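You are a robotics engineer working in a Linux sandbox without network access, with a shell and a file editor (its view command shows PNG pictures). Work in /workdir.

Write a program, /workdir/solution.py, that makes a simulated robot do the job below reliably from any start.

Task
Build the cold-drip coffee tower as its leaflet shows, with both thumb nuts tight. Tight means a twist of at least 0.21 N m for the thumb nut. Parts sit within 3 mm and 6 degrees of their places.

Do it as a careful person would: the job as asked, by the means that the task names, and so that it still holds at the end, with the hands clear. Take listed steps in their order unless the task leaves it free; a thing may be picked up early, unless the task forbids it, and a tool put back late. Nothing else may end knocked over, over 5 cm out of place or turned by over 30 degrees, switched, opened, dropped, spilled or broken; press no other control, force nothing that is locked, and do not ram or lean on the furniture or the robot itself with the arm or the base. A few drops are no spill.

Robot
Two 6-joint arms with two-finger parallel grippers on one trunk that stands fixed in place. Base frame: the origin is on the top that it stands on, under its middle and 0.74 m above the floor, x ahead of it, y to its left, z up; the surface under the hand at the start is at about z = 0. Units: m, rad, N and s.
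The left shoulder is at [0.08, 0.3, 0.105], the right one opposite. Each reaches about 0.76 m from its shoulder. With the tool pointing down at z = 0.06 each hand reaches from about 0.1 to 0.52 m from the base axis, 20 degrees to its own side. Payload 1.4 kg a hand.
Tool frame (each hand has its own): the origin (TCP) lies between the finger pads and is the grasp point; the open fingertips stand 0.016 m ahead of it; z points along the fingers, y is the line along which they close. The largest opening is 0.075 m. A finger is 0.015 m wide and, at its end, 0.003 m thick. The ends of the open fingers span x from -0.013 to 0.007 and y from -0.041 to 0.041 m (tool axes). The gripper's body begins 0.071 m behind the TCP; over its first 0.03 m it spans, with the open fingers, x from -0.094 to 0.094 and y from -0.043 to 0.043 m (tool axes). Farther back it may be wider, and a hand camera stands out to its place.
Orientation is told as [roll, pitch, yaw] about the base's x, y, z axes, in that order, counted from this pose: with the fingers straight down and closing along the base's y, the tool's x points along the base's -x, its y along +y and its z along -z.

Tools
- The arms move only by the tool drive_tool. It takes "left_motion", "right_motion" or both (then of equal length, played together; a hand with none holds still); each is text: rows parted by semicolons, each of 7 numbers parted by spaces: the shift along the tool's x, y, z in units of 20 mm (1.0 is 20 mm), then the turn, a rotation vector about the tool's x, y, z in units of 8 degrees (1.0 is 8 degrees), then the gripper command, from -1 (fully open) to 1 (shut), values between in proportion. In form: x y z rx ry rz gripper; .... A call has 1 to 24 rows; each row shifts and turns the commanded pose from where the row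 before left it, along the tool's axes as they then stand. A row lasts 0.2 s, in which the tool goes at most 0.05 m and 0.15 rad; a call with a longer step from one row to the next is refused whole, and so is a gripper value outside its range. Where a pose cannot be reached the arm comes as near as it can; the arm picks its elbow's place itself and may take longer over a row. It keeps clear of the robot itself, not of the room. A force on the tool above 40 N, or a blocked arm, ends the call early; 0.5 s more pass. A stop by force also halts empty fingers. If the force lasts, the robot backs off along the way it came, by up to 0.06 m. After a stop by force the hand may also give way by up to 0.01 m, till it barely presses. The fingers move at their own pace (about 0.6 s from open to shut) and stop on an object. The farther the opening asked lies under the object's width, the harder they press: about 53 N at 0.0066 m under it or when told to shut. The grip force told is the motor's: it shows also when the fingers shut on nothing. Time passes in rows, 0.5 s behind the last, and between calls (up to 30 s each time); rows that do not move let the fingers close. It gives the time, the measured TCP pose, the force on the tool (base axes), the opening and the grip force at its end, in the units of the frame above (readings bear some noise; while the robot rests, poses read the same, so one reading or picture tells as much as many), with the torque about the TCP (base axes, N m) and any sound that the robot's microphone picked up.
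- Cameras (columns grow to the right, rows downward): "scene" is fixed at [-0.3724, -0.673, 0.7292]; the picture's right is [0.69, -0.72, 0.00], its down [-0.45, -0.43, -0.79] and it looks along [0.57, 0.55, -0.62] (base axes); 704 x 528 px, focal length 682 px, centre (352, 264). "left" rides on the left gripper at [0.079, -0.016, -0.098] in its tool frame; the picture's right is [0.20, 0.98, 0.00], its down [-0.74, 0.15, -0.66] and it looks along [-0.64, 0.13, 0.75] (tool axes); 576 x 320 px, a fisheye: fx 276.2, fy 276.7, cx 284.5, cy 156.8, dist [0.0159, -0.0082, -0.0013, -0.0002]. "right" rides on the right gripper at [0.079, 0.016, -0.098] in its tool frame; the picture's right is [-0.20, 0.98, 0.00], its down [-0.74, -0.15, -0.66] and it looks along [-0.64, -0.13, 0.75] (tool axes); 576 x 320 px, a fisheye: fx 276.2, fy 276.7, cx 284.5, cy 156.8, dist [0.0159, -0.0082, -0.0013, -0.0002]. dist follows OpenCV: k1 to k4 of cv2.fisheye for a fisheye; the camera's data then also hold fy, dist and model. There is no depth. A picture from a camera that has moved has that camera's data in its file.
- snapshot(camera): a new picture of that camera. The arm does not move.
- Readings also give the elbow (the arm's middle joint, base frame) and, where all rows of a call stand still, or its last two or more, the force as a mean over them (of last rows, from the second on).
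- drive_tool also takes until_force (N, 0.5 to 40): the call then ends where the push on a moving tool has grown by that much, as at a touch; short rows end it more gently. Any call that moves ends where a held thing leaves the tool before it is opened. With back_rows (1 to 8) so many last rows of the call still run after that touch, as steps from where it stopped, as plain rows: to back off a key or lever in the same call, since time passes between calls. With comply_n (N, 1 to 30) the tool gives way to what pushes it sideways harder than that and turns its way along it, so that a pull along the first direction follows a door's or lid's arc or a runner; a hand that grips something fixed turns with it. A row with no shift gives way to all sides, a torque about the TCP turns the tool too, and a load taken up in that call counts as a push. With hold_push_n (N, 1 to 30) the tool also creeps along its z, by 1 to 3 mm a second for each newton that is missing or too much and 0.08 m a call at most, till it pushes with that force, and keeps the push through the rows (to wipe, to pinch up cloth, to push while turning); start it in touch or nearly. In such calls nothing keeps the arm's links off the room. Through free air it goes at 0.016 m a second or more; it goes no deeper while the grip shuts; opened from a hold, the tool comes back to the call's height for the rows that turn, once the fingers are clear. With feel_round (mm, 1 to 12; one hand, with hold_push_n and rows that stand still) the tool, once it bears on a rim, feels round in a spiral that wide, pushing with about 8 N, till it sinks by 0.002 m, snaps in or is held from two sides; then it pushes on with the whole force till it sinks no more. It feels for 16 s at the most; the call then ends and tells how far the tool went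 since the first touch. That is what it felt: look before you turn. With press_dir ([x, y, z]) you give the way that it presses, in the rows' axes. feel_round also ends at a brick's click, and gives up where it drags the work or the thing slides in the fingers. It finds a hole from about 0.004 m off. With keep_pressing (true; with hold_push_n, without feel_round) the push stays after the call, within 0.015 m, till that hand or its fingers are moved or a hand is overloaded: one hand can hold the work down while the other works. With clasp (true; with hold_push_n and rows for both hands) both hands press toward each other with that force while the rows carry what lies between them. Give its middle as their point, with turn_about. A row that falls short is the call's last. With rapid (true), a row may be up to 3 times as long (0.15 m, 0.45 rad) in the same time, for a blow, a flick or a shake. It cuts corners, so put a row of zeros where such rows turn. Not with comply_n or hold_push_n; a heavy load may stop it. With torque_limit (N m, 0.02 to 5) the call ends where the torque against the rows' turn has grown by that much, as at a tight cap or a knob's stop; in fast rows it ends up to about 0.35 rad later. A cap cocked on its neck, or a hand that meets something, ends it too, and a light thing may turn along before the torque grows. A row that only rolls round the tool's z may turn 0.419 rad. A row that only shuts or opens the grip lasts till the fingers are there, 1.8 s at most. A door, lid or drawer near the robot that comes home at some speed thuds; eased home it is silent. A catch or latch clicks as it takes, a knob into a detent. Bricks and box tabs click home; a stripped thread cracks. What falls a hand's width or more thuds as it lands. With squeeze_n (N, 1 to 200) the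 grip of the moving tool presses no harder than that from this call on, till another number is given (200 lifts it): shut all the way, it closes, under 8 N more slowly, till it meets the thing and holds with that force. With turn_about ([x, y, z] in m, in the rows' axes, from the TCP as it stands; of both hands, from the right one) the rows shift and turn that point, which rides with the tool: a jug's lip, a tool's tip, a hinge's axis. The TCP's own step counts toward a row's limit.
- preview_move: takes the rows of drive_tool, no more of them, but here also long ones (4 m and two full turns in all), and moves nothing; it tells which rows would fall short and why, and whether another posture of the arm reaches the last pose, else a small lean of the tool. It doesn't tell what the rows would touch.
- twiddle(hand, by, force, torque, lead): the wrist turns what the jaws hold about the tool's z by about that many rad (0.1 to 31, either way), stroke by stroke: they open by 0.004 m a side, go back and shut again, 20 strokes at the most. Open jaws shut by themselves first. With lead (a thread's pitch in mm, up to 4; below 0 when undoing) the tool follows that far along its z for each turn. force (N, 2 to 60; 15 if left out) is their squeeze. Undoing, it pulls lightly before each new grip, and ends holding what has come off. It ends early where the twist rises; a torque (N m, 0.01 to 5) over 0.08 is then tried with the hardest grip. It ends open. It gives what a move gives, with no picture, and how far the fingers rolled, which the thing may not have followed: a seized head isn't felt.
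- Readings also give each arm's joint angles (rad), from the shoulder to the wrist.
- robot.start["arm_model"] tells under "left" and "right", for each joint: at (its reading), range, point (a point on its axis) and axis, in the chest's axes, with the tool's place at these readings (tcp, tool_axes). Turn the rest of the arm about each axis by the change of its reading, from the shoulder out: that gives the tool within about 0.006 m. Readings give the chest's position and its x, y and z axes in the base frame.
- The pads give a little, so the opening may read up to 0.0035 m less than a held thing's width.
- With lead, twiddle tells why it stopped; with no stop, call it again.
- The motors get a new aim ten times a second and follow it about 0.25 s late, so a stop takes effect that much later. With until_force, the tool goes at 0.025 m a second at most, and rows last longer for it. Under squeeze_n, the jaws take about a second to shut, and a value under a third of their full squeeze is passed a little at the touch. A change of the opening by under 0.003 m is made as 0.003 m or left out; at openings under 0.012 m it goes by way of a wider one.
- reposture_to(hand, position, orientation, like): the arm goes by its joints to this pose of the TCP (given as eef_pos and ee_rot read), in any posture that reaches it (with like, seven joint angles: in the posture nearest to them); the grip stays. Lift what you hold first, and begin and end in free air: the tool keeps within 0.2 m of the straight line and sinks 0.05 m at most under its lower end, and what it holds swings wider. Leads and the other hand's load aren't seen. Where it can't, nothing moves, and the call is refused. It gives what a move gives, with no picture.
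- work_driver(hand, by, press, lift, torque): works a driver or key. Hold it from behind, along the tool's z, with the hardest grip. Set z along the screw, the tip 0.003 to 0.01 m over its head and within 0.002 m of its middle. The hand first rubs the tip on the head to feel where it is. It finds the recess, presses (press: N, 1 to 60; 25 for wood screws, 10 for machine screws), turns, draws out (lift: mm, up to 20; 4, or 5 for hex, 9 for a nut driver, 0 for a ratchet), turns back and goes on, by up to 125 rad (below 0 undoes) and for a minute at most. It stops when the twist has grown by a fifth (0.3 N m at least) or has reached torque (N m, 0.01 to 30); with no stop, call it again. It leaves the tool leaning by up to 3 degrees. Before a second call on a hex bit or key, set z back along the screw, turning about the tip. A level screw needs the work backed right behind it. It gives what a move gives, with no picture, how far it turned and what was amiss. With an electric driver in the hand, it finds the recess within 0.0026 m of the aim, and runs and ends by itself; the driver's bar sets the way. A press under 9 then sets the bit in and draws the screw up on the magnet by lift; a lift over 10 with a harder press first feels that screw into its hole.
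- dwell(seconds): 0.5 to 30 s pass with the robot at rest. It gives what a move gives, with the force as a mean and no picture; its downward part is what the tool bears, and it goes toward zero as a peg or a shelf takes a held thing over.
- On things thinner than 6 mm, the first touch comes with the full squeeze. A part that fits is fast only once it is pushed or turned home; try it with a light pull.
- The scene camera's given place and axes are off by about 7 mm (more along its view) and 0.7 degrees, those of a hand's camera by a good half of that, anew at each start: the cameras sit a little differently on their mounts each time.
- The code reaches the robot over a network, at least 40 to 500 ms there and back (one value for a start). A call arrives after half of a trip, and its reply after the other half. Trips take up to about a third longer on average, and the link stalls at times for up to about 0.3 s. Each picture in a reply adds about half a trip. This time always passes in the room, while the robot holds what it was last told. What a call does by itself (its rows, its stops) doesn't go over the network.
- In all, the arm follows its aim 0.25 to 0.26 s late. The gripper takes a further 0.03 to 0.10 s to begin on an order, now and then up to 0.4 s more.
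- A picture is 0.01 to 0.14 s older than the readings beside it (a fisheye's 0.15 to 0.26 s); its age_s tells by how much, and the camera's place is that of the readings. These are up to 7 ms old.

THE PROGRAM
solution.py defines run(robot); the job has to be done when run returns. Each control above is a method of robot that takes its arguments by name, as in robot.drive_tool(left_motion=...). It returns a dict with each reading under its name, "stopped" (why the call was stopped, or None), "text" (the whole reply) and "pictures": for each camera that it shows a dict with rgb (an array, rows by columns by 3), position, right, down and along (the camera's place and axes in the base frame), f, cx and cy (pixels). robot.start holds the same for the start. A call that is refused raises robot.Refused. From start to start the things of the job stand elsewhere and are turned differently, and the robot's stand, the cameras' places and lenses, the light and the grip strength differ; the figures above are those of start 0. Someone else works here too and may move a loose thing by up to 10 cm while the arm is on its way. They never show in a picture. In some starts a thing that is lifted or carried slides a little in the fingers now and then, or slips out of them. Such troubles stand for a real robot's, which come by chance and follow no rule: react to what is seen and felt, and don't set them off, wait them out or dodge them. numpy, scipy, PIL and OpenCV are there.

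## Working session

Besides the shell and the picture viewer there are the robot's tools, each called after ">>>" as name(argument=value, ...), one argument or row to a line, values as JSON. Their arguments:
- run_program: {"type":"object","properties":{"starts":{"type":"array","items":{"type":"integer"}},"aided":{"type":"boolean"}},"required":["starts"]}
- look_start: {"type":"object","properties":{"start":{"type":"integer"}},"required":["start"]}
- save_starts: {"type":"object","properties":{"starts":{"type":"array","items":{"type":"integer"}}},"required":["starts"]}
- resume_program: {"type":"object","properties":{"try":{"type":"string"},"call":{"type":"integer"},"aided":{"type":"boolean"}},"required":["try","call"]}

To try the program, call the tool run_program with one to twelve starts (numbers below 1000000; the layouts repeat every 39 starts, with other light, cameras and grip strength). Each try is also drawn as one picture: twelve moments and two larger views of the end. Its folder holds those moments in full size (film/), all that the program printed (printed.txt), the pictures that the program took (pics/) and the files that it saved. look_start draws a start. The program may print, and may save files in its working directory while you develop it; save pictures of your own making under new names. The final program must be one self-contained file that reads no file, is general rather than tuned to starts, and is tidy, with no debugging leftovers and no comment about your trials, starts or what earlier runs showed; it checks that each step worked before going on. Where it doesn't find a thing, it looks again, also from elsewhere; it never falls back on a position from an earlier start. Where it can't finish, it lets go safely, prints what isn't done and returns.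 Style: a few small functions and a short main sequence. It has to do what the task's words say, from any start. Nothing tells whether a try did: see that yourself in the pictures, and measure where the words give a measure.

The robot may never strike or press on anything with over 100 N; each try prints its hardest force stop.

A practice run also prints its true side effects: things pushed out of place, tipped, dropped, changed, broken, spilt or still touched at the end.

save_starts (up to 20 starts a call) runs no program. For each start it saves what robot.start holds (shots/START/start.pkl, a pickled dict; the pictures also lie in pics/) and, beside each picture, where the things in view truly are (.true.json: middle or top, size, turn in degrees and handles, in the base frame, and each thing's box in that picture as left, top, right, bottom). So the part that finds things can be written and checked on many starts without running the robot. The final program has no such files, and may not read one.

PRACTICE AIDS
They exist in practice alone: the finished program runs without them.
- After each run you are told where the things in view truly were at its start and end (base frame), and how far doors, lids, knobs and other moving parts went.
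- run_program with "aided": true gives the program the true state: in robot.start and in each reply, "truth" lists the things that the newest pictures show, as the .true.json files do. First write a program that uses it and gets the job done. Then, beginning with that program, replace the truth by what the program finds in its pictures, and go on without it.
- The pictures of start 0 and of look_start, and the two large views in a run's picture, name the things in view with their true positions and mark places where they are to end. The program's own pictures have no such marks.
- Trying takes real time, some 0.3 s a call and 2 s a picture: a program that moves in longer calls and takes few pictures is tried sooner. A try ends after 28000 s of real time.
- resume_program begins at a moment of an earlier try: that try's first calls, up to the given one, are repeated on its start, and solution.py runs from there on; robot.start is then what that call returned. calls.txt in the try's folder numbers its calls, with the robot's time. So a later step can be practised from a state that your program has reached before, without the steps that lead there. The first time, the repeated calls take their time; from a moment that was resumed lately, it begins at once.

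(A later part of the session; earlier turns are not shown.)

```bash
cd /workdir; cat src/f_rig.py src/g_find.py
```

```text
# ---------------------------------------------------------------- the robot

# Joint angles of the left arm, mirrored for the right, from which the cameras cover the table.
SURVEY = np.array([
    [0, -.09, 1.25, 1.36, 0, 0], [-.6, -.3, 1.45, 1.35, -.1, -.8], [-.73, -.66, 1.79, 1.21, -.36, -1.61],
    [-.09, -.31, 1.66, 1.24, .46, -1.9], [.55, -.85, 1.98, 1.3, .57, -1.9], [1.18, -.52, 1.82, 1.4, .63, -1.9],
    [.7, -.23, 1.48, 1.47, .83, -1.9], [.7, -.45, 1.5, 1.4, .35, .1], [1.03, -.25, 1.47, 1.21, .2, 1.9],
    [.15, .11, 1.41, 1.47, -.77, 1.78], [-.06, -.61, 1.83, 1.27, -.7, 1.86], [-.89, -.71, 1.95, 1.43, -.69, 1.9],
    [-.99, -.33, 1.66, 1.47, -.61, 1.9], [-.47, -.27, 1.45, 1.35, -.07, .97]])
PARK = np.array([1.2, .4, 1, 1.35, 0, 0])


def mirrored(arm, q):
    return q * [arm.side, 1, 1, 1, arm.side, arm.side]


class Rig:
    """The robot and what it knows of the things around it."""

    def __init__(self, robot):
        self.robot, self.rng = robot, np.random.default_rng(0)
        self.arms = [Arm(name, robot.start) for name in SIDES]
        self.things, self.support, self.covariance = [], {}, np.diag(np.tile(SPREAD, 2) ** 2)
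        self.lost, self.setbacks = [], 0
        self.mast = Thing('mast', spin(1, -.2))
        self.fixed = [Thing('table', shift()), self.mast] + [Thing('foot', shift(.06, .3 * side)) for side in (1, -1)]

    def other(self, arm):
        return self.arms[arm is self.arms[0]]

    def one(self, kind):
        return next(thing for thing in self.things + self.lost if thing.kind == kind)

    def call(self, control, aims, **arguments):
        """Uses a control that leaves some arms with new commands, and takes in the readings."""
        try:
            reply = getattr(self.robot, control)(**arguments)
        except self.robot.Refused as refusal:
            raise Stopped(refusal) from None
        for number, arm in enumerate(self.arms):
            before, arm.aim = arm.reading, aims.get(arm, arm.aim)
            arm.read(reply)
            keep, wobble = np.exp(-norm(arm.reading - before) / .25), number * len(SPREAD) + np.r_[WOBBLE]
            self.covariance[wobble] *= keep
            self.covariance[:, wobble] *= keep
            self.covariance[wobble, wobble] += (1 - keep ** 2) * SPREAD[WOBBLE] ** 2
            arm.errors[WOBBLE] *= keep
            arm.correct()
        return reply

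    # ---- moving

    def drive(self, aims, **options):
        """Plays commands, given for each arm that moves."""
        aims = {arm: arm.spaced(each) for arm, each in aims.items()}
        length = max(map(len, aims.values()))
        for i in range(0, length, 24):
            parts = {arm: (each + each[-1:] * length)[i:min(i + 24, length)] for arm, each in aims.items()}
            rows = {arm.name + '_motion': arm.rows(part) for arm, part in parts.items()}
            reply = self.call('drive_tool', {arm: part[-1] for arm, part in parts.items()}, **rows, **options)
            if reply['stopped'] or any('out of reach' in key for key in reply):
                for arm in aims:
                    self.relax(arm)
                raise Stopped(reply['stopped'] or 'a pose was out of reach')

    def relax(self, arm):
        """Makes the place where an arm stands its command."""
        arm.aim = np.clip(arm.reading, LOW + .005, HIGH - .005)
        pose = frames(arm.plan, arm.aim)[-1] @ DOWN
        self.call('reposture_to', {}, hand=arm.name, position=pose[:3, 3].tolist(),
                  orientation=Rotation.from_matrix(pose[:3, :3]).as_euler('xyz').tolist())

    def follow(self, arm, *paths, pace=1., free=True, **options):
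        """Takes an arm along dense joint paths, one after the other."""
        if not np.isfinite(np.vstack(paths)).all():
            raise Trouble('a pose is out of reach')
        path = np.vstack([paced(each, pace) for each in paths])
        self.drive({arm: arm.aims([*path, path[-1]])}, **options)
        if free:
            arm.learn(abs(path[-1] - path[max(-6, -len(path))]) > .01, .3)

    def slide(self, arm, goal, **options):
        self.follow(arm, straight(arm, arm.pose, goal), **options)

    def creep(self, arm, goal, points, tolerance):
        """Brings an arm the last millimetres to a tool pose, judged at some points, reversing few joints."""
        target = solve(arm.stand, goal)
        weights = [np.c_[np.eye(3), np.cross(point, np.eye(3))] * [[1], [1], [.4]] / len(points) ** .5 for point in points]
        effect = np.vstack(weights + [.04 * np.eye(6)[3:]]) @ twists(arm.stand, target)
        levers, stuck = norm(effect, axis=0), np.zeros(6, bool)
        for _ in range(4):
            miss = effect @ (target - arm.q)
            if not norm(miss) > tolerance:
                break
            options = []
            for flips in np.ndindex(*[2] * 6):
                way = np.where(arm.way < 0, -1, 1) * (1 - 2 * np.array(flips))
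                step, rest = nnls(np.vstack([effect * way, np.diag(.15 * levers)]), np.r_[miss, np.zeros(6)])
                options.append((np.hypot(rest, .0015 * norm(levers * flips)), step * way))
            step = min(options, key=lambda option: option[0])[1]
            step[abs(step) * levers < .05 * MM] = 0
            way, before = np.sign(step), arm.reading
            turned = np.where(way < 0, *arm.drag(arm.q)) - .002 * way
            lead = np.where(way * arm.way < 0, turned, arm.aim - arm.reading + .0015 * way * stuck)
            lead = np.clip(lead, *arm.drag(arm.q) + [[-.012], [.012]])
            arm.way = np.where(way, way, arm.way)
            self.drive({arm: [arm.command(arm.q + step, lead)] * 2})
            moved = (arm.reading - before) * way
            stuck = moved < .3 * abs(step)
            arm.learn(moved > .0012, .6)

    def space(self, arm, openings=None, more=()):
        things = [thing for thing in self.things if thing is not arm.held]
        load = [carry(arm.held.local, arm.held.points)] if arm.held else []
        things += [self.mast] + self.other(arm).things() + list(more)
        return Space(arm, things, [arm.width] if openings is None else openings, load)

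    def travel(self, arm, goal, opening=None):
        """Takes an arm to joint angles by a clear way; the fingers move only where they have room."""
        if opening and abs(opening - arm.opening) > MM:
            here, there = self.space(arm, np.linspace(arm.width, opening, 4))(np.array([arm.q, goal]))
            if here < .003:
                self.travel(arm, goal if there > .003 else mirrored(arm, PARK))
            self.grip(arm, opening)
        if abs(goal - arm.q).max() > .04:
            corners = route(self.space(arm), arm.q, goal, self.rng)
            self.follow(arm, *map(between, corners, corners[1:]))

    def grip(self, arm, opening, **options):
        arm.opening = opening
        self.drive({arm: [arm.aim]}, **options)

    # ---- seeing

    def snap(self, arm):
        return View(arm, self.robot.snapshot(camera=arm.name)['pictures'][arm.name], self.arms)

    def survey(self):
        """Raises both hands and takes pictures from all round."""
        views = []
        for q in [None, *SURVEY]:
            goals = {arm: arm.q - [0, 0, .65, 0, 0, 0] if q is None else mirrored(arm, q) for arm in self.arms}
            paths = {arm: paced(between(arm.q, goal)) for arm, goal in goals.items()}
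            self.drive({arm: arm.aims([*path, path[-1]]) for arm, path in paths.items()})
            for arm in self.arms:
                arm.opening = SHUT
                if q is not None:
                    views.append(self.snap(arm))
        return views

    def doubt(self, thing, spread, frame=None, fresh=False):
        """Adds doubt about a thing's pose, in the axes of a frame given in its own; fresh forgets the old."""
        if thing not in self.things:
            self.things.append(thing)
            self.covariance = block_diag(self.covariance, np.zeros((6, 6)))
        own = 2 * len(SPREAD) + 6 * self.things.index(thing) + np.arange(6)
        if fresh:
            self.covariance[own] = self.covariance[:, own] = 0
        root = (np.eye(6) if frame is None else adjoint(frame)) * np.multiply(spread, [MM] * 3 + [DEG] * 3)
        self.covariance[np.ix_(own, own)] += root @ root.T + 1e-12 * np.eye(6)

    def loosen(self, thing, amount, fresh=False):
        """Adds doubt in every direction, such that a thing's surface may be off by about so many mm."""
        angle = amount * MM / norm(thing.points - thing.middle, axis=1).mean() / DEG
        level = thing.pose[2, 2] > np.cos(DEG) and not fresh
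        self.doubt(thing, np.array([amount] * 3 + [angle] * 3) * [1, 1, 1 - level / 2, 1 - .9 * level, 1 - .9 * level, 1], shift(*thing.middle), fresh)

    def lose(self, thing):
        """Forgets where a thing is."""
        own = 2 * len(SPREAD) + 6 * self.things.index(thing) + np.arange(6)
        self.covariance = np.delete(np.delete(self.covariance, own, 0), own, 1)
        if thing.holder in self.arms:
            thing.holder.held = None
        thing.local, thing.holder, thing.missed = thing.pose, None, 0
        self.things.remove(thing)
        self.lost.append(thing)

    def fasten(self, thing, holder):
        """Lets a thing ride on another from now on."""
        thing.local, thing.holder = inv(holder.pose) @ thing.pose, holder
        self.loosen(thing, .5, fresh=True)

    def absorb(self, views, rounds=4):
        """Brings the arms' errors and all poses up to date with some pictures."""
        self.covariance, found = fit(views, self.things, self.things + self.fixed, self.arms, self.covariance, rounds)
        self.found = found  # DEV
        self.support = {thing: (count, max(coloured, .7 * sharp)) for thing, (count, coloured, sharp) in found.items()}

    def look(self, *arms, first=None):
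        """Takes in a new picture from each of some hands, and notes the things that fail to show in them."""
        for thing in self.things:
            self.doubt(thing, (.1, .1, .03, .02, .02, .05))
        views = [self.snap(arm) for arm in arms]
        if first:
            first(views)
        self.absorb(views)
        for thing, (count, support) in self.support.items():
            thing.missed = max(0, thing.missed + min(count, 80) * (.25 - support))


# ---------------------------------------------------------------- finding things

FIXTURES = ('board', 'leaflet')
# How a loose thing may rest: the tilts of its axis, and whether that tilt is free to change.
ATTITUDES = [([0], 0), ([.2, .4, .8], 1), ([np.pi / 2], 0), ([np.pi], 0), ([2.5], 1)]
POSTURES = {'board': 1, 'leaflet': 1, 'base': 2, 'shelf': 2, 'tube': 3, 'lid': 5}


class Votes:
    """For each cell of the space over the table, the share of the views that show each material there."""
    LOW, HIGH = np.array([0, -.7, -.016]), np.array([.68, .76, .104])

    def __init__(self, views, known, cell):
        self.cell, self.shape = cell, ((self.HIGH - self.LOW) / cell).round().astype(int)
        self.shares, depths = np.zeros((self.shape.prod(), len(TINTS)), np.uint8), []
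        coarse = np.mgrid[2:320:4, 2:576:4][::-1].reshape(2, -1).T
        for view in views:
            depth = np.where(view.inside(coarse), view.cast(known + view.limbs, view.rays(coarse))[0], 0)
            depths.append(ndimage.minimum_filter(depth.reshape(80, 144), 3))
        for first in range(0, len(self.shares), 20000):
            cells = self.places(np.arange(first, min(first + 20000, len(self.shares))))
            sums, counts = np.zeros((len(cells), len(TINTS)), int), np.zeros((len(cells), 1))
            for view, depth in zip(views, depths):
                column, row = view.pixels(cells).round().astype(int).T
                seen = np.flatnonzero((column >= 0) & (column < 576) & (row >= 0) & (row < 320))
                seen = seen[norm(cells[seen] - view.pose[:3, 3], axis=1) < depth[row[seen] // 4, column[seen] // 4]]
                sums[seen] += view.materials[row[seen], column[seen]]
                counts[seen] += 1
            self.shares[first:first + 20000] = sums / np.maximum(counts + .5, 2.5)

    def places(self, numbers):
        return np.transpose(np.unravel_index(numbers, self.shape)) * self.cell + self.LOW

    def mismatch(self, poses, points, colours, expected):
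        """How little the votes around each pose follow those that a thing would get: 0 fully, 1 not at all."""
        cells = np.clip(((carry(poses, points) - self.LOW) / self.cell + .5).astype(int), 0, self.shape - 1)
        shares = self.shares[np.ravel_multi_index(np.moveaxis(cells, -1, 0), self.shape), colours] / 255
        pattern = (expected - expected.mean()) / expected.std()
        return 1 - shares @ pattern / len(pattern) / np.hypot(shares.std(-1), .1)


@lru_cache(None)
def template(kind):
    """Points in and around a thing, counted from its middle, each with a colour and the votes that it would get."""
    thing, rng = Thing(kind, shift()), np.random.default_rng(0)
    points = thing.points[rng.integers(len(thing.points), size=9000)]
    points = points + rng.normal(0, {'board': (.06, .06, .004), 'leaflet': .04, 'base': .02}.get(kind, .012), points.shape)
    points = points[(points[:, 2] > -.012) & (points[:, 2] < .09)]
    shares = np.zeros((len(points), len(COLOURS) + 1))
    for heading, tilt in zip(np.arange(24) * 2.4, np.linspace(.3, 1.1, 24)):
        for_each = pointing(np.sin(heading) if kind == 'leaflet' else heading, tilt)[:3, 2]
        eye = thing.middle - for_each * (3 if kind == 'board' else .4)
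        shares[np.arange(len(points)), thing.meet(eye, unit(points - eye))[1]] += 1 / 24
    weights = shares[:, :len(TINTS)].mean(0)
    colours = rng.choice(len(TINTS), len(points), p=unit(weights ** .35 * (weights > .08 * weights.max())) ** 2)
    expected = shares[np.arange(len(points)), colours]
    chosen = rng.choice(len(points), 500, replace=False, p=unit(.3 + abs(expected - .4)) ** 2)
    return points[chosen] - thing.middle, colours[chosen], expected[chosen]


def distinct(poses, costs, count, gap):
    """The numbers of cheap poses that differ in place or in the way they point, with not too many in one place."""
    costs, chosen = costs.copy(), []
    while len(chosen) < count and costs.min() < np.inf:
        chosen.append(costs.argmin())
        turned, away = norm(poses[:, :3, 2:] - poses[chosen[-1], :3, 2:], axis=1).T * [[2], [1 / gap]]
        costs += np.where(np.hypot(turned, away) < 1, np.inf, (away < 4) * .6 / count)
    return chosen


def guesses(votes, kind, tilts, free, rng):
    """The likeliest poses of a kind of thing in one attitude, found by climbing from random ones."""
    thing, (points, colours, expected) = Thing(kind, shift()), template(kind)
    count, size, main = 6000, norm(points, axis=1).mean(), np.bincount(colours, expected).argmax()
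    seeds = votes.places(np.flatnonzero(votes.shares[:, main] > 100))
    if not len(seeds):
        return []
    yaws, rolls = rng.uniform(-np.pi, np.pi, (2, count)) * (.02 if kind in FIXTURES else 1)
    poses = shift(*seeds[rng.integers(len(seeds), size=count)].T) @ spin(2, yaws) @ spin(1, rng.choice(tilts, count)) @ spin(2, rolls)
    poses = poses @ shift(*-rng.choice(points[(colours == main) & (expected > .6)], count).T)
    lowest = poses[:, 2, 3] + (poses[:, 2, :3] @ (thing.points[::1 + len(thing.points) // 80] - thing.middle).T).min(1)
    poses[:, 2, 3] += rng.choice([0] if kind in FIXTURES else [0, .01, .01, .035], count) - lowest
    costs = np.concatenate([votes.mismatch(some, points[:200], colours[:200], expected[:200]) for some in np.split(poses, 12)])
    for keep, rounds, reach in (200, 14, .3), (50, 25, .15), (20, 40, .06):
        poses = poses[distinct(poses, costs, keep, .3 * size)]
        costs = votes.mismatch(poses, points, colours, expected)
        for _ in range(rounds):
            steps = rng.normal(0, reach, (len(poses), 6)) * (rng.random((len(poses), 6)) < .5)
            tried = nudge(steps * ([size, size, 0, 0, 0, .3] if kind in FIXTURES else [size, size, .02, free, free, 1]))
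            tried[:, :3, :3], tried[:, :3, 3] = tried[:, :3, :3] @ poses[:, :3, :3], tried[:, :3, 3] + poses[:, :3, 3]
            new = votes.mismatch(tried, points, colours, expected)
            poses[new < costs], costs = tried[new < costs], np.minimum(new, costs)
    return [(costs[i], poses[i] @ shift(*-thing.middle)) for i in distinct(poses, costs, 7, .5 * size)]


def showing(views, thing, scene):
    """The nearest views in which a thing is mostly in sight."""
    def share(view):
        points = carry(inv(view.pose) @ view.pose_of(thing), thing.points[::1 + len(thing.points) // 40])
        free = view.cast(scene + view.limbs, unit(points))[0] > norm(points, axis=1) - .01
        return (free & view.inside(view.pixels(carry(view.pose, points)))).mean()

    views = sorted(views, key=lambda view: norm(view.pose[:3, 3] - thing.centre))
    return list(islice((view for view in views if share(view) > (.2 if thing.kind in FIXTURES else .45)), 9))


def explained(views, thing, scene):
    """By how much area, on average over the views, a thing makes the pictures look more as they do."""
    gains = [0]
    for view in views:
        spots = view.pixels(carry(view.pose_of(thing), thing.points))
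        low, high = np.maximum(spots.min(0), 0).astype(int), np.minimum(spots.max(0) + 1, [576, 320]).astype(int)
        stride = 1 + int(np.prod(np.maximum(high - low, 0)) ** .5 / 50)
        pixels = np.mgrid[low[0]:high[0]:stride, low[1]:high[1]:stride].reshape(2, -1).T
        rays = view.rays(pixels)
        (reach, _, colour), (behind, _, usual) = view.cast([thing], rays), view.cast(scene + view.limbs, rays)
        shown = (reach < behind + .002) & view.inside(pixels)
        likely = np.c_[view.materials[pixels[shown, 1], pixels[shown, 0]] / 255, np.full(shown.sum(), .2)]
        rows = np.arange(len(likely))
        gains.append((likely[rows, colour[shown]] - likely[rows, usual[shown]]) @ (reach[shown] * stride / view.focal[0]) ** 2)
    return sum(gains) / (len(views) + .5)


def plausible(thing, scene):
    """1 for a thing that rests upright on others; less if it hovers, sinks into them or is upside down."""
    gap = min(other.distance(carry(thing.pose, thing.points)).min() for other in scene)
    return (.3 + .7 * np.exp(-(gap / .0045) ** 4)) * (.7 if thing.pose[2, 2] < -.2 else 1)


class Guess:
    """A thing fitted alone to the views, starting from a pose, with a score for how well it accounts for them."""

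    def __init__(self, kind, pose, views, scene, level=False):
        self.thing = thing = Thing(kind, pose)
        self.views, self.support = showing(views, thing, scene), 0
        spread = [8, 8, .1, .01, .01, 1.5] if kind in FIXTURES else [3, 3, .2, .05, .05, 5] if level else [3, 3, 3, 5, 5, 5]
        root = adjoint(shift(*thing.middle)) * np.multiply(spread, [MM] * 3 + [DEG] * 3)
        if self.views:
            count, support, _ = fit(self.views, [thing], scene, [], root @ root.T, 4)[1][thing]
            self.support = support * count / (count + 20) * (1.12 if level else 1)
        self.rate(scene)

    def rate(self, scene):
        self.score = self.support * plausible(self.thing, scene) * explained(self.views, self.thing, scene)


def levelled(thing, scene):
    """The pose of a nearly upright thing when it stands level on what is under its middle."""
    x, y, z = thing.centre
    heights = [z - other.meet(carry(inv(other.pose), np.array([[x, y, z]]))[0], -other.pose[2:3, :3])[0][0] for other in scene]
    return shift(x, y, max(0, *heights)) @ spin(2, np.arctan2(thing.pose[1, 0], thing.pose[0, 0])) @ shift(*-thing.middle * [1, 1, 0])


def flipped(thing):
    """A thing's pose with its bulkiest part the other way up."""
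    bulk = shift(*max(thing.solids, key=lambda solid: len(solid.points)).ball[0])
    return thing.pose @ bulk @ spin(0, np.pi) @ inv(bulk)


def bore_shade(views, pose):
    """How much darker than its rim the upper mouth of a nut's bore shows; its outline is alike either way up."""
    rings = spin(2, np.arange(12) * np.pi / 6)[:, :3, 0] * np.array([.003, .006])[:, None, None] + [0, 0, .014 * (pose[2, 2] > 0)]
    reds = [ndimage.map_coordinates(view.rgb[..., 0] + 8., view.pixels(carry(pose, np.vstack(rings))).T[::-1], order=1, mode='nearest')
            for view in views]
    return np.diff(np.log(reds).reshape(-1, 2, 12).mean((0, 2)))[0]


def polished(best, scene, rng):
    """The best of a guess and of fits that start near it."""
    kind, middle = best.thing.kind, shift(*best.thing.middle)
    tries, lean = {'board': (12, 0), 'leaflet': (12, 0), 'nut': (36, .6)}.get(kind, (7, .12))
    for _ in range(tries):
        if best.support > .72:
            break
        step = rng.normal(0, [.002, .002, .002, lean, lean, .05] if lean else [.015, .015, 0, 0, 0, .03])
        best = max(best, Guess(kind, best.thing.pose @ middle @ nudge(step) @ inv(middle), best.views, scene), key=lambda guess: guess.score)
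    if best.thing.pose[2, 2] < -.2:
        best = max(best, Guess(kind, flipped(best.thing), best.views, scene), key=lambda guess: guess.score)
    if best.thing.pose[2, 2] > .85:
        best = max(best, Guess(kind, levelled(best.thing, scene), best.views, scene, True), key=lambda guess: guess.score)
    return best


def haunts(rig, thing):
    """Where a thing that has gone missing may be: where it was last seen, where it stood before, and in the tower."""
    poses = [] if thing.rested is None else [thing.pose, thing.rested]
    for step in STEPS:
        if poses and step.kind == thing.kind and rig.one('base') in rig.things:
            poses += [rig.one('base').pose @ shift(step.x * MM, 0, z * MM) for z in range(int(step.seat), int(step.rim) + 7, 6)]
    return poses


def find(rig, views, kinds, need):
    """Looks in the views for the lost things of some kinds; tells whether any showed with the needed support."""
    for view in views:
        view.locate()
    scene, wanted, count = rig.things + rig.fixed, [thing for thing in rig.lost if thing.kind in kinds], len(rig.lost)
    cell = .008 if all(thing.kind in ('base', *FIXTURES) for thing in wanted) else .0045
    votes = Votes(views, [thing for thing in scene if thing.kind not in ('table', 'board')], cell)
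    options = [Guess(thing.kind, pose, views, scene) for thing in wanted for pose in haunts(rig, thing)]
    for kind in sorted({thing.kind for thing in wanted}):
        found = [guess for attitude in ATTITUDES[:POSTURES.get(kind, 4)] for guess in guesses(votes, kind, *attitude, rig.rng)]
        options += [Guess(kind, pose, views, scene) for cost, pose in found if cost < min(cost for cost, _ in found) + .27]
    while options:
        best = max(options, key=lambda guess: guess.score)
        options.remove(best)
        best = polished(best, scene, rig.rng) if best.support > .17 and best.score > 0 else best
        rig.guesses = getattr(rig, 'guesses', []) + [best]  # DEV
        if best.support > need and best.score > 0:
            thing = next(thing for thing in rig.lost if thing.kind == best.thing.kind)
            thing.local = thing.rested = best.thing.pose
            thing.unclear = best.support < .52 or thing.pose[2, 2] < -.2 or thing.kind == 'nut'
            best.thing = thing  # DEV
            rig.lost.remove(thing)
            rig.doubt(thing, (8, 8, .1, .01, .01, 1)) if thing.kind in FIXTURES else rig.loosen(thing, 1.5)
            scene = rig.things + rig.fixed
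            options = [guess for guess in options if any(guess.thing.kind == other.kind for other in rig.lost)]
            for guess in options:
                if norm(guess.thing.centre - thing.centre) < .2:
                    guess.rate(scene)
    return len(rig.lost) < count
```

```bash
cd /workdir; cat src/h_plan.py src/i_work.py
```

```text
# ---------------------------------------------------------------- planning

# The leaflet's steps. In mm on the base: where a part goes, the height at which it rests, the height at
# which it begins to fit closely, and how far it may slide home by itself; then the part that centres it.
Step = namedtuple('Step', 'kind x seat rim drop within')
STEPS = [Step('carafe', 0, 25, 28, 0, None),
         Step('tube', -75, 25, 219, 45, None), Step('tube', 75, 25, 219, 45, None),
         Step('shelf', 0, 105, 219, 30, None),
         Step('grounds', 0, 99, 115, 0, None), Step('strainer', 0, 119.5, 153, 12, 'grounds'),
         Step('tube', -75, 115, 219, 20, None), Step('tube', 75, 115, 219, 20, None),
         Step('shelf', 0, 195, 219, 0, None),
         Step('nut', -75, 213, 219, 0, None), Step('nut', 75, 213, 219, 0, None),
         Step('flask', 0, 184.5, 194.5, 0, None), Step('lid', 0, 256, 263, 0, 'flask')]
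# Ways to hold round parts, the best first. In mm: their width, the point of the fingers that meets their axis, and its heights.
HOLDS = {'carafe': [(58, 0, (36, 50, 20))], 'tube': [(18, 6, (65, 71)), (18, 12, (65,))], 'grounds': [(52, 0, (36, 44, 24))],
         'strainer': [(43.4, 7, (37, 42, 15))], 'flask': [(58, 0, (48, 62, 34))], 'lid': [(18, 9, (24, 27)), (58, 10, (11, 16))],
         'nut': [(27.6, 10, (10, 11.5, 13, 4, 1))]}
UP = np.array([0, 0, 1.])


class Seat(Thing):
    """A part as it would rest on the base or on the board."""

    def __init__(self, kind, holder, local, rim=0., drop=0.):
        super().__init__(kind, local)
        self.holder, self.rim, self.drop = holder, rim, drop

    def above(self, height):
        """The shift that raises a pose square off the holder."""
        return shift(*self.holder.pose[:3, 2] * height)


def seat_of(rig, step):
    x, y = rig.one(step.within).local[:2, 3] / 2 if step.within else (step.x * MM, 0)
    return Seat(step.kind, rig.one('base'), shift(x, y, step.seat * MM), (step.rim - step.seat) * MM, step.drop * MM)


def free_seats(rig, thing, attitudes):
    """Places on the board with room all round, where a part can rest in one of some attitudes."""
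    board, seats = rig.one('board'), []
    others = [other for other in rig.things if other not in (thing, board)] + [Thing('board', board.pose, board.solids[2:])]
    for x, y, yaw, which in rig.rng.uniform([-.15, -.41, -np.pi, 0], [.15, .41, np.pi, len(attitudes)], (500, 4)):
        local = shift(x, y) @ spin(2, yaw) @ attitudes[int(which)] @ shift(*-thing.middle)
        points = carry(local, thing.points)
        seat = Seat(thing.kind, board, shift(z=.01 - points[:, 2].min()) @ local)
        points = carry(seat.pose, thing.points[::3]) if (abs(points[:, :2]) < [.158, .42]).all() else None
        if points is not None and min(other.distance(points).min() for other in others) > .025:
            seats.append(seat)
    return seats[:40]


def attitudes(kind):
    """The ways in which a part rests safely: the flask only lying, flat parts only upright."""
    return [spin(1, np.pi / 2)] if kind == 'flask' else [shift()] + [spin(1, np.pi / 2)] * (kind not in ('shelf', 'lid'))


def grasps(kind):
    """Tool poses in a part's own frame, with their costs, for each width between the fingers."""
    if kind == 'shelf':
        arms = [(x, 0, heading) for x in (46, 57) for heading in (0, np.pi)]
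        ring = [(28.7 * np.cos(a), 28.7 * np.sin(a), a + side * np.pi / 2) for a in np.arange(50, 131, 10) * DEG for side in (-1, 1)]
        sets = [(28, 10, (10, 12), arms, 0), (16, 10, (10, 12), ring, 1)]
    else:
        sets = [(*hold, [(0, 0, 0)], 6 * rank) for rank, hold in enumerate(HOLDS[kind])]
    for width, depth, heights, spots, cost in sets:
        options = [(shift(x * MM, y * MM, z * MM) @ pointing(heading, tilt * DEG) @ shift(MM, 0, -depth * MM),
                    cost + abs(z / heights[0] - 1) * 3 + (tilt / 70) ** 2)
                   for x, y, heading in spots for z in heights for tilt in [*range(-100, 101, 5), *range(110, 151, 5), *range(-150, -109, 5)]]
        yield width * MM, *map(np.array, zip(*options))


def turns(kind):
    """The turns about its axis that leave a part as it is."""
    return spin(2, np.arange(0, 360, 180 if kind == 'shelf' else 10) * DEG)


def spread(width):
    """The opening that clears a part."""
    return min(OPEN, width + (.013 if width < .017 else .02))


def backed(poses, distance):
    """Tool poses drawn back and up."""
    return shift(*np.moveaxis(distance * unit(UP - poses[..., :3, 2]), -1, 0)) @ poses


def tighter(space, poses, ease):
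    """Lowers the ease of each way, which is 0 where it is blocked, to what these tool poses on it leave."""
    ease, open_ = ease.copy(), ease > 0
    q = solve(space.arm.stand, poses[open_])
    ease[open_] = np.minimum(ease[open_], np.maximum(np.minimum(space(q) / .003, (space.arm.slack(q) - .035) / .08), 0))
    return ease


def strain(ease):
    return np.where(ease > 0, 3 * np.exp(-ease), np.inf)


def pick_costs(space, tools):
    """What it costs to come to each tool pose, and to lift a part from there."""
    ease = np.full(tools.shape[:-2], 9.)
    for poses in tools, backed(tools, .02), backed(tools, .05), shift(z=.035) @ tools:
        ease = tighter(space, poses, ease)
    return strain(ease)


def put_costs(space, tools, seat):
    """What it costs to lower a part to each tool pose at its seat, and how far above it to let go."""
    ease, best, drop = np.full(tools.shape[:-2], 9.), np.full(tools.shape[:-2], np.inf), np.zeros(tools.shape[:-2])
    top = seat.rim + .02
    for height in np.r_[np.linspace(top, seat.drop, 2 + int(top / .035))[:-1], np.linspace(seat.drop, 0, 1 + int(seat.drop / .0059))]:
        poses = seat.above(height) @ tools
        ease = tighter(space, poses, ease)
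        if height <= seat.drop:
            cost = strain(tighter(space, backed(poses, .045), tighter(space, backed(poses, .02), ease))) + height / .012
            best, drop = np.minimum(best, cost), np.where(cost < best, height, drop)
    return best, drop


def lone_space(rig, arm, *openings, skip=()):
    """The room of an empty hand while the other arm is parked."""
    other = rig.other(arm)
    things = [thing for thing in rig.things if thing is not arm.held and thing not in skip]
    return Space(arm, things + [rig.mast] + other.things(mirrored(other, PARK), SHUT), openings)


Grasp = namedtuple('Grasp', 'cost arm thing pose width')


def best_grasps(rig, things, seat, skip=()):
    """For each of the things, the cheapest way to take it such that it can be put in the seat; cheapest first."""
    best = {thing: Grasp(np.inf, None, thing, None, None) for thing in things}
    near = [thing for thing in things if norm(thing.centre - seat.centre) < .06]
    for arm in rig.arms:
        for width, poses, costs in grasps(seat.kind):
            turned = turns(seat.kind)[:, None] @ poses
            costs = costs + put_costs(lone_space(rig, arm, width, spread(width), skip=[*skip, *near]), seat.pose @ turned, seat)[0].min(0)
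            turned, costs = turned[:, costs < np.inf], costs[costs < np.inf]
            for thing in things if len(costs) else ():
                total = costs + pick_costs(lone_space(rig, arm, spread(width), skip=skip), thing.pose @ turned)
                total += rig.rng.uniform(0, rig.setbacks, total.shape)
                index = np.unravel_index(total.argmin(), total.shape)
                if total[index] < best[thing].cost:
                    best[thing] = Grasp(total[index], arm, thing, turned[index], width)
    return sorted(best.values(), key=lambda grasp: grasp.cost)


def detour(rig, things, seat):
    """For a part that cannot go straight to its seat: a grasp, and a place to set it down and take it anew.

    A part that is upside down is turned over as far as a hand can lean.
    """
    thing = things[rig.rng.integers(len(things))]
    lean = np.arccos(np.clip(thing.pose[2, 2], -1, 1))
    onward = best_grasps(rig, free_seats(rig, thing, [spin(1, lean - 80 * DEG)] if lean > 2.2 else attitudes(thing.kind)), seat, [thing])
    for later in sorted(onward, key=lambda grasp: min(grasp.cost, 30) + norm(grasp.thing.centre - thing.centre) / .1):
        grasp = best_grasps(rig, [thing], later.thing)[0]
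        if grasp.cost < np.inf:
            return grasp, later.thing
    rig.lose(thing)
    raise Trouble('no way to take the %s' % seat.kind)


def vantage(rig, arm, points, keep_clear=(), across=UP, slope=.35):
    """Joint angles from which an arm's camera has a good view of some points, best at right angles to a line."""
    count, rng, middle = 6000, rig.rng, np.mean(points, 0)
    sight = unit(np.c_[rng.uniform(-.8, .8, count), rng.uniform(-.35, .1, count), np.ones(count)])
    reach = rng.uniform(.12, .32, count)
    tools = shift(*middle) @ pointing(rng.uniform(-2.6, 2.6, count), rng.uniform(-.9, 1.1, count)) @ spin(0, rng.normal(0, .25, count))
    tools = tools @ shift(*-carry(arm.camera, sight * reach[:, None]).T)
    q, cameras = solve(arm.stand, tools), tools @ arm.camera
    seen, lines = carry(inv(cameras), np.array(points)), unit(middle - cameras[:, :3, 3])
    cost = reach / .06 + ((lines[:, 2] + slope) / .3) ** 2 + np.nan_to_num(abs(q - arm.q).max(1))
    cost += 4 * (unit(lines[:, :2]) @ unit(across[:2])) ** 2
    cost += 3 * (abs(seen[..., :2]) > seen[..., 2:] * [1.2, .5]).any(-1).sum(1)
    order = np.argsort(cost + 99 * (arm.slack(q) < .06))[:500]
    order = order[rig.space(arm, more=keep_clear)(q[order]) > .012][:60]
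    screens = [thing for thing in rig.things if thing.kind not in FIXTURES] + rig.other(arm).things()
    for i in order:
        eye, own = cameras[i, :3, 3], Thing('hand', tools[i], hand(arm.side, 4))
        rays = np.vstack([point + np.outer(np.linspace(.03, norm(eye - point) - .025, 30), unit(eye - point)) for point in points])
        gaps = np.min([thing.distance(rays) for thing in screens + [own]], 0).reshape(len(points), -1).min(1)
        cost[i] += 5 * np.clip(1 - gaps / .008, 0, 1).sum()
    return q[order[cost[order].argmin()]] if len(order) else mirrored(arm, PARK)


# ---------------------------------------------------------------- taking and putting

# Doubts in mm and degrees: of a part in the fingers, in the tool's axes, and of the tower after a touch.
GRIPPED, SLIPPED, JOGGED = (1.5, .3, 1.5, .5, 2, .5), (1.5, .1, 1.5, .2, 2, .2), (1.5, 1.5, .2, .4, .4, .8)


def park(rig, arm):
    """Takes an arm out of the way; the other one first, if that blocks it."""
    try:
        rig.travel(arm, mirrored(arm, PARK), None if arm.held else SHUT)
    except Trouble:
        for each in rig.other(arm), arm:
            rig.travel(each, mirrored(each, PARK), None if each.held else SHUT)


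def confirm(rig, *needed):
    """Makes sure that the last pictures showed the needed things, and missed none of the loose ones."""
    for thing in rig.things:
        count, support = rig.support[thing]
        if count > 50 and support < .29 if thing in needed else thing.missed > 14 and not thing.holder and thing.kind not in FIXTURES:
            rig.lose(thing)
            raise Trouble('the %s is not where it was' % thing.kind)


def track(rig, thing, pivot, *arms):
    """Looks at a part that may have slid up or down, or swung about the y axis of a pivot."""
    def catch(views):
        scene = [each for each in rig.things + rig.fixed if each is not thing]
        best = Guess(thing.kind, thing.pose, views, scene)
        if best.views and best.support < .42:
            swings = pivot @ spin(1, np.array([0, -.2, .2, -.4, .4])) @ inv(pivot) @ thing.pose
            tries = [Guess(thing.kind, shift(z=z) @ pose, views, scene) for z in np.arange(-.042, .03, .007) for pose in swings]
            best = max([best] + [guess for guess in tries if guess.support > best.support + .08], key=lambda guess: guess.support)
        if best.support > .3 and abs(carry(best.thing.pose, thing.points) - carry(thing.pose, thing.points))[:, 2].mean() > .003:
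            thing.local = thing.local @ inv(thing.pose) @ best.thing.pose
            rig.loosen(thing, 1.5, fresh=True)

    rig.look(*arms, first=catch)


def inspect(rig, thing):
    """Settles the pose of a part that was not seen clearly, with close pictures from several sides."""
    arm, views = rig.arms[int(thing.centre[1] < 0)], []
    park(rig, rig.other(arm))
    for heading in np.arange(4) * np.pi / 4:
        rig.travel(arm, vantage(rig, arm, [thing.centre], across=spin(2, heading)[:3, 0], slope=.7), SHUT)
        views.append(rig.snap(arm))
        rig.absorb(views[-1:])
    for view in views:
        view.locate()
    scene = [each for each in rig.things + rig.fixed if each is not thing]
    thing.local, thing.unclear = polished(Guess(thing.kind, thing.pose, views, scene), scene, rig.rng).thing.pose, False
    if thing.kind == 'nut' and abs(thing.pose[2, 2]) > .8:
        thing.local = max(thing.pose, flipped(thing), key=lambda pose: bore_shade(views, pose) + .15 * pose[2, 2])
    rig.loosen(thing, 1, fresh=True)


def gripping(arm):
    return abs(arm.width + .001 - arm.grasp.width) < .004


def feel(rig, arm):
    """Makes sure that a held part is still between the fingers."""
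    if not gripping(arm):
        thing = arm.held
        rig.lose(thing)
        raise Trouble('the %s is not between the fingers' % thing.kind)


def watch(rig, arm, *others):
    """Measures how a part sits in the fingers; gives how far it has slid since it was taken."""
    feel(rig, arm)
    rig.doubt(arm.held, SLIPPED, inv(arm.held.local))
    track(rig, arm.held, arm.pose, arm, *others)
    step = step_of(arm.held.local @ arm.grasp.pose)
    return np.hypot(norm(step[:3]), .03 * norm(step[3:]))


def fitting(kind):
    """The points of a part, in its own frame, that have to meet the tower exactly."""
    return np.array([[-.075, 0, 0], [.075, 0, 0]] if kind == 'shelf' else [[0, 0, .01 * (kind == 'flask')]])


def threaded(rig, thing):
    x, y, z = carry(inv(rig.one('base').pose) @ thing.pose, fitting(thing.kind)).T
    return ((np.hypot(abs(x) - .075, y) < .005) & (z < .215)).any()


def take(rig, grasp):
    """Grips a part and, unless it is on a rod, lifts it; tells whether it is well held."""
    _, arm, thing, pose, width = grasp
    park(rig, rig.other(arm))
    high = solve(arm.stand, backed(thing.pose @ pose, .11))
    if rig.space(arm, [spread(width)])(high) > .012:
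        rig.travel(arm, high, spread(width))
        rig.look(arm)
        confirm(rig)
    rig.travel(arm, solve(arm.stand, backed(thing.pose @ pose, .05)), spread(width))
    rig.loosen(thing, 1)
    for distance, tolerance in (.04, .002), (0, .001):
        rig.look(arm)
        confirm(rig, thing)
        goal = backed(thing.pose @ pose, distance)
        rig.slide(arm, goal, pace=.6)
        rig.creep(arm, goal, [goal[:3, 3]], tolerance)
    rig.look(arm)
    confirm(rig, thing)
    rig.grip(arm, 0, squeeze_n=200)
    off = step_of(inv(arm.pose) @ thing.pose @ pose) * [1, 0, 1, 0, 1, 0]
    thing.rested, arm.held, arm.grasp, thing.holder, thing.local = thing.pose, thing, grasp, arm, nudge(off) @ inv(pose)
    rig.doubt(thing, GRIPPED, inv(thing.local), fresh=True)
    feel(rig, arm)
    if not threaded(rig, thing):
        rig.slide(arm, shift(z=.035) @ arm.pose, pace=.6, free=False)
    if watch(rig, arm) > .009 or rig.support[thing][1] < .3:
        rig.slide(arm, thing.rested @ inv(thing.local), pace=.5, free=False)
        release(rig, arm, thing.rested)
        raise Trouble('the %s slid in the fingers' % thing.kind)


def release(rig, arm, pose):
    """Opens the fingers, draws them back and looks whether the part has come to rest in this pose."""
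    thing, pivot = arm.held, arm.pose
    rig.grip(arm, spread(arm.grasp.width))
    arm.held, thing.holder, thing.local, thing.missed = None, None, pose, 0
    rig.loosen(thing, 1.2, fresh=True)
    rig.doubt(rig.one('base'), JOGGED)
    rig.slide(arm, backed(arm.pose, .045), pace=.7, free=False)
    track(rig, thing, pivot, *rig.arms)
    confirm(rig, thing)


def way_down(rig, arm, seat):
    """The cost of putting the held part in a seat, the best turn about its axis, and how far above it to let go."""
    spins, width = turns(seat.kind), arm.grasp.width
    costs, drops = put_costs(lone_space(rig, arm, width, spread(width)), seat.pose @ spins @ inv(arm.held.local), seat)
    return costs.min(), spins[costs.argmin()], drops[costs.argmin()]


def set_down(rig, arm, seats=()):
    """Puts the held part on the board: in one of some seats, or else wherever there is room."""
    thing, as_held = arm.held, nudge(step_of(arm.held.pose) * [0, 0, 0, 1, 1, 1])
    for ways in attitudes(thing.kind)[:1], attitudes(thing.kind), [as_held]:
        seats = [*seats, *sorted(free_seats(rig, thing, ways), key=lambda seat: norm(seat.centre - thing.centre))]
    for seat in seats:
        cost, turn, _ = way_down(rig, arm, seat)
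        if cost < np.inf:
            park(rig, rig.other(arm))
            rig.travel(arm, solve(arm.stand, seat.above(.02) @ seat.pose @ turn @ inv(thing.local)))
            watch(rig, arm)
            rig.slide(arm, seat.above(-.001) @ seat.pose @ turn @ inv(thing.local), pace=.4, free=False)
            return release(rig, arm, seat.pose @ turn)
    raise Trouble('no place to set the %s down' % thing.kind)


def enter(rig, arm, seat, turn, drop):
    """Lines the held part up over its seat, with the other camera watching; tells whether it went in."""
    thing, watcher, base, spots = arm.held, rig.other(arm), seat.holder, fitting(seat.kind)

    def part(height):
        return seat.above(height) @ seat.pose @ turn

    def tool(height):
        return part(height) @ inv(thing.local)

    sweep = [tool(seat.rim + .02), tool(seat.rim), tool((seat.rim + drop) / 2), tool(drop), backed(tool(drop), .045)]
    sweep = [each for q in solve(arm.stand, np.array(sweep)) if np.isfinite(q).all() for each in arm.things(q, OPEN)]
    rig.travel(arm, solve(arm.stand, tool(seat.rim + .02)))
    rig.travel(watcher, vantage(rig, watcher, carry(part(seat.rim), spots), sweep, arm.pose[:3, 2]))
    entry = max(seat.rim - .011, drop)
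    for _ in range(4):
        if watch(rig, arm, watcher) > .016 or rig.support[thing][1] < .25:
            return False
        confirm(rig, base)
        rig.slide(arm, tool(seat.rim + .005), pace=.5)
        for tolerance in .001, .0007:
            rig.creep(arm, tool(seat.rim + .003), carry(part(seat.rim + .003), spots), tolerance)
            rig.look(arm, watcher)
        rig.slide(arm, tool(entry - .001), pace=.3, free=False)
        rig.doubt(base, JOGGED)
        watch(rig, arm, watcher)
        if (carry(inv(seat.pose) @ thing.pose, spots) - spots)[:, 2].max() < (seat.rim + entry) / 2:
            return True
        rig.slide(arm, tool(seat.rim + .012), pace=.5, free=False)
        rig.doubt(base, JOGGED)
    return False


def put(rig, arm, seat):
    """Puts the held part in its seat in the tower, or back on the board if it does not go in."""
    thing = arm.held
    cost, turn, drop = way_down(rig, arm, seat)
    if threaded(rig, thing):
        turn = max(turns(seat.kind), key=lambda turn: np.trace(inv(thing.pose) @ seat.pose @ turn))
    elif cost == np.inf or not enter(rig, arm, seat, turn, drop):
        set_down(rig, arm)
        raise Trouble('the %s did not go in' % thing.kind)
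    low = seat.above(max(drop, .001)) @ seat.pose @ turn
    if (inv(low) @ thing.pose)[2, 3] > .002:
        rig.slide(arm, low @ inv(thing.local), pace=.8, free=False)
        rig.doubt(seat.holder, JOGGED)
        watch(rig, arm, rig.other(arm))
        if not threaded(rig, thing):
            rig.creep(arm, low @ inv(thing.local), [low[:3, 3]], .0008)
    release(rig, arm, seat.pose @ turn)


def sits(thing, seat, play=.002):
    """Whether a part is in a seat; a nut may be anywhere on the thread."""
    local = inv(seat.pose) @ thing.pose
    x, y, z = (carry(local, fitting(seat.kind)) - fitting(seat.kind) * np.sign(local[0, 0]) ** [1, 0, 0]).T
    return thing.kind == seat.kind and np.hypot(x, y).max() < play + .0006 and local[2, 2] > np.cos(5 * DEG) and (
        -.0095 < z[0] < .003 if seat.kind == 'nut' else abs(z).max() < play)


def mount(rig, step):
    """Makes one try at getting a part into its seat; gives the part if it is there."""
    seat = seat_of(rig, step)
    parts = [thing for thing in rig.things if thing.kind == step.kind and thing.holder is not seat.holder]
    if not any(arm.held for arm in rig.arms) and not any(sits(thing, seat) for thing in parts):
        parts = [thing for thing in parts if threaded(rig, thing)] or parts
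        for thing in parts:
            if thing.unclear:
                inspect(rig, thing)
        grasp = best_grasps(rig, parts, seat)[0]
        if grasp.cost == np.inf:
            grasp, stopover = detour(rig, parts, seat)
            take(rig, grasp)
            return set_down(rig, grasp.arm, [stopover])
        take(rig, grasp)
    for arm in rig.arms:
        if arm.held:
            put(rig, arm, seat)
    for thing in parts:
        if sits(thing, seat):
            rig.fasten(thing, seat.holder)
            return thing
    raise Trouble('the %s does not sit right' % step.kind)
```

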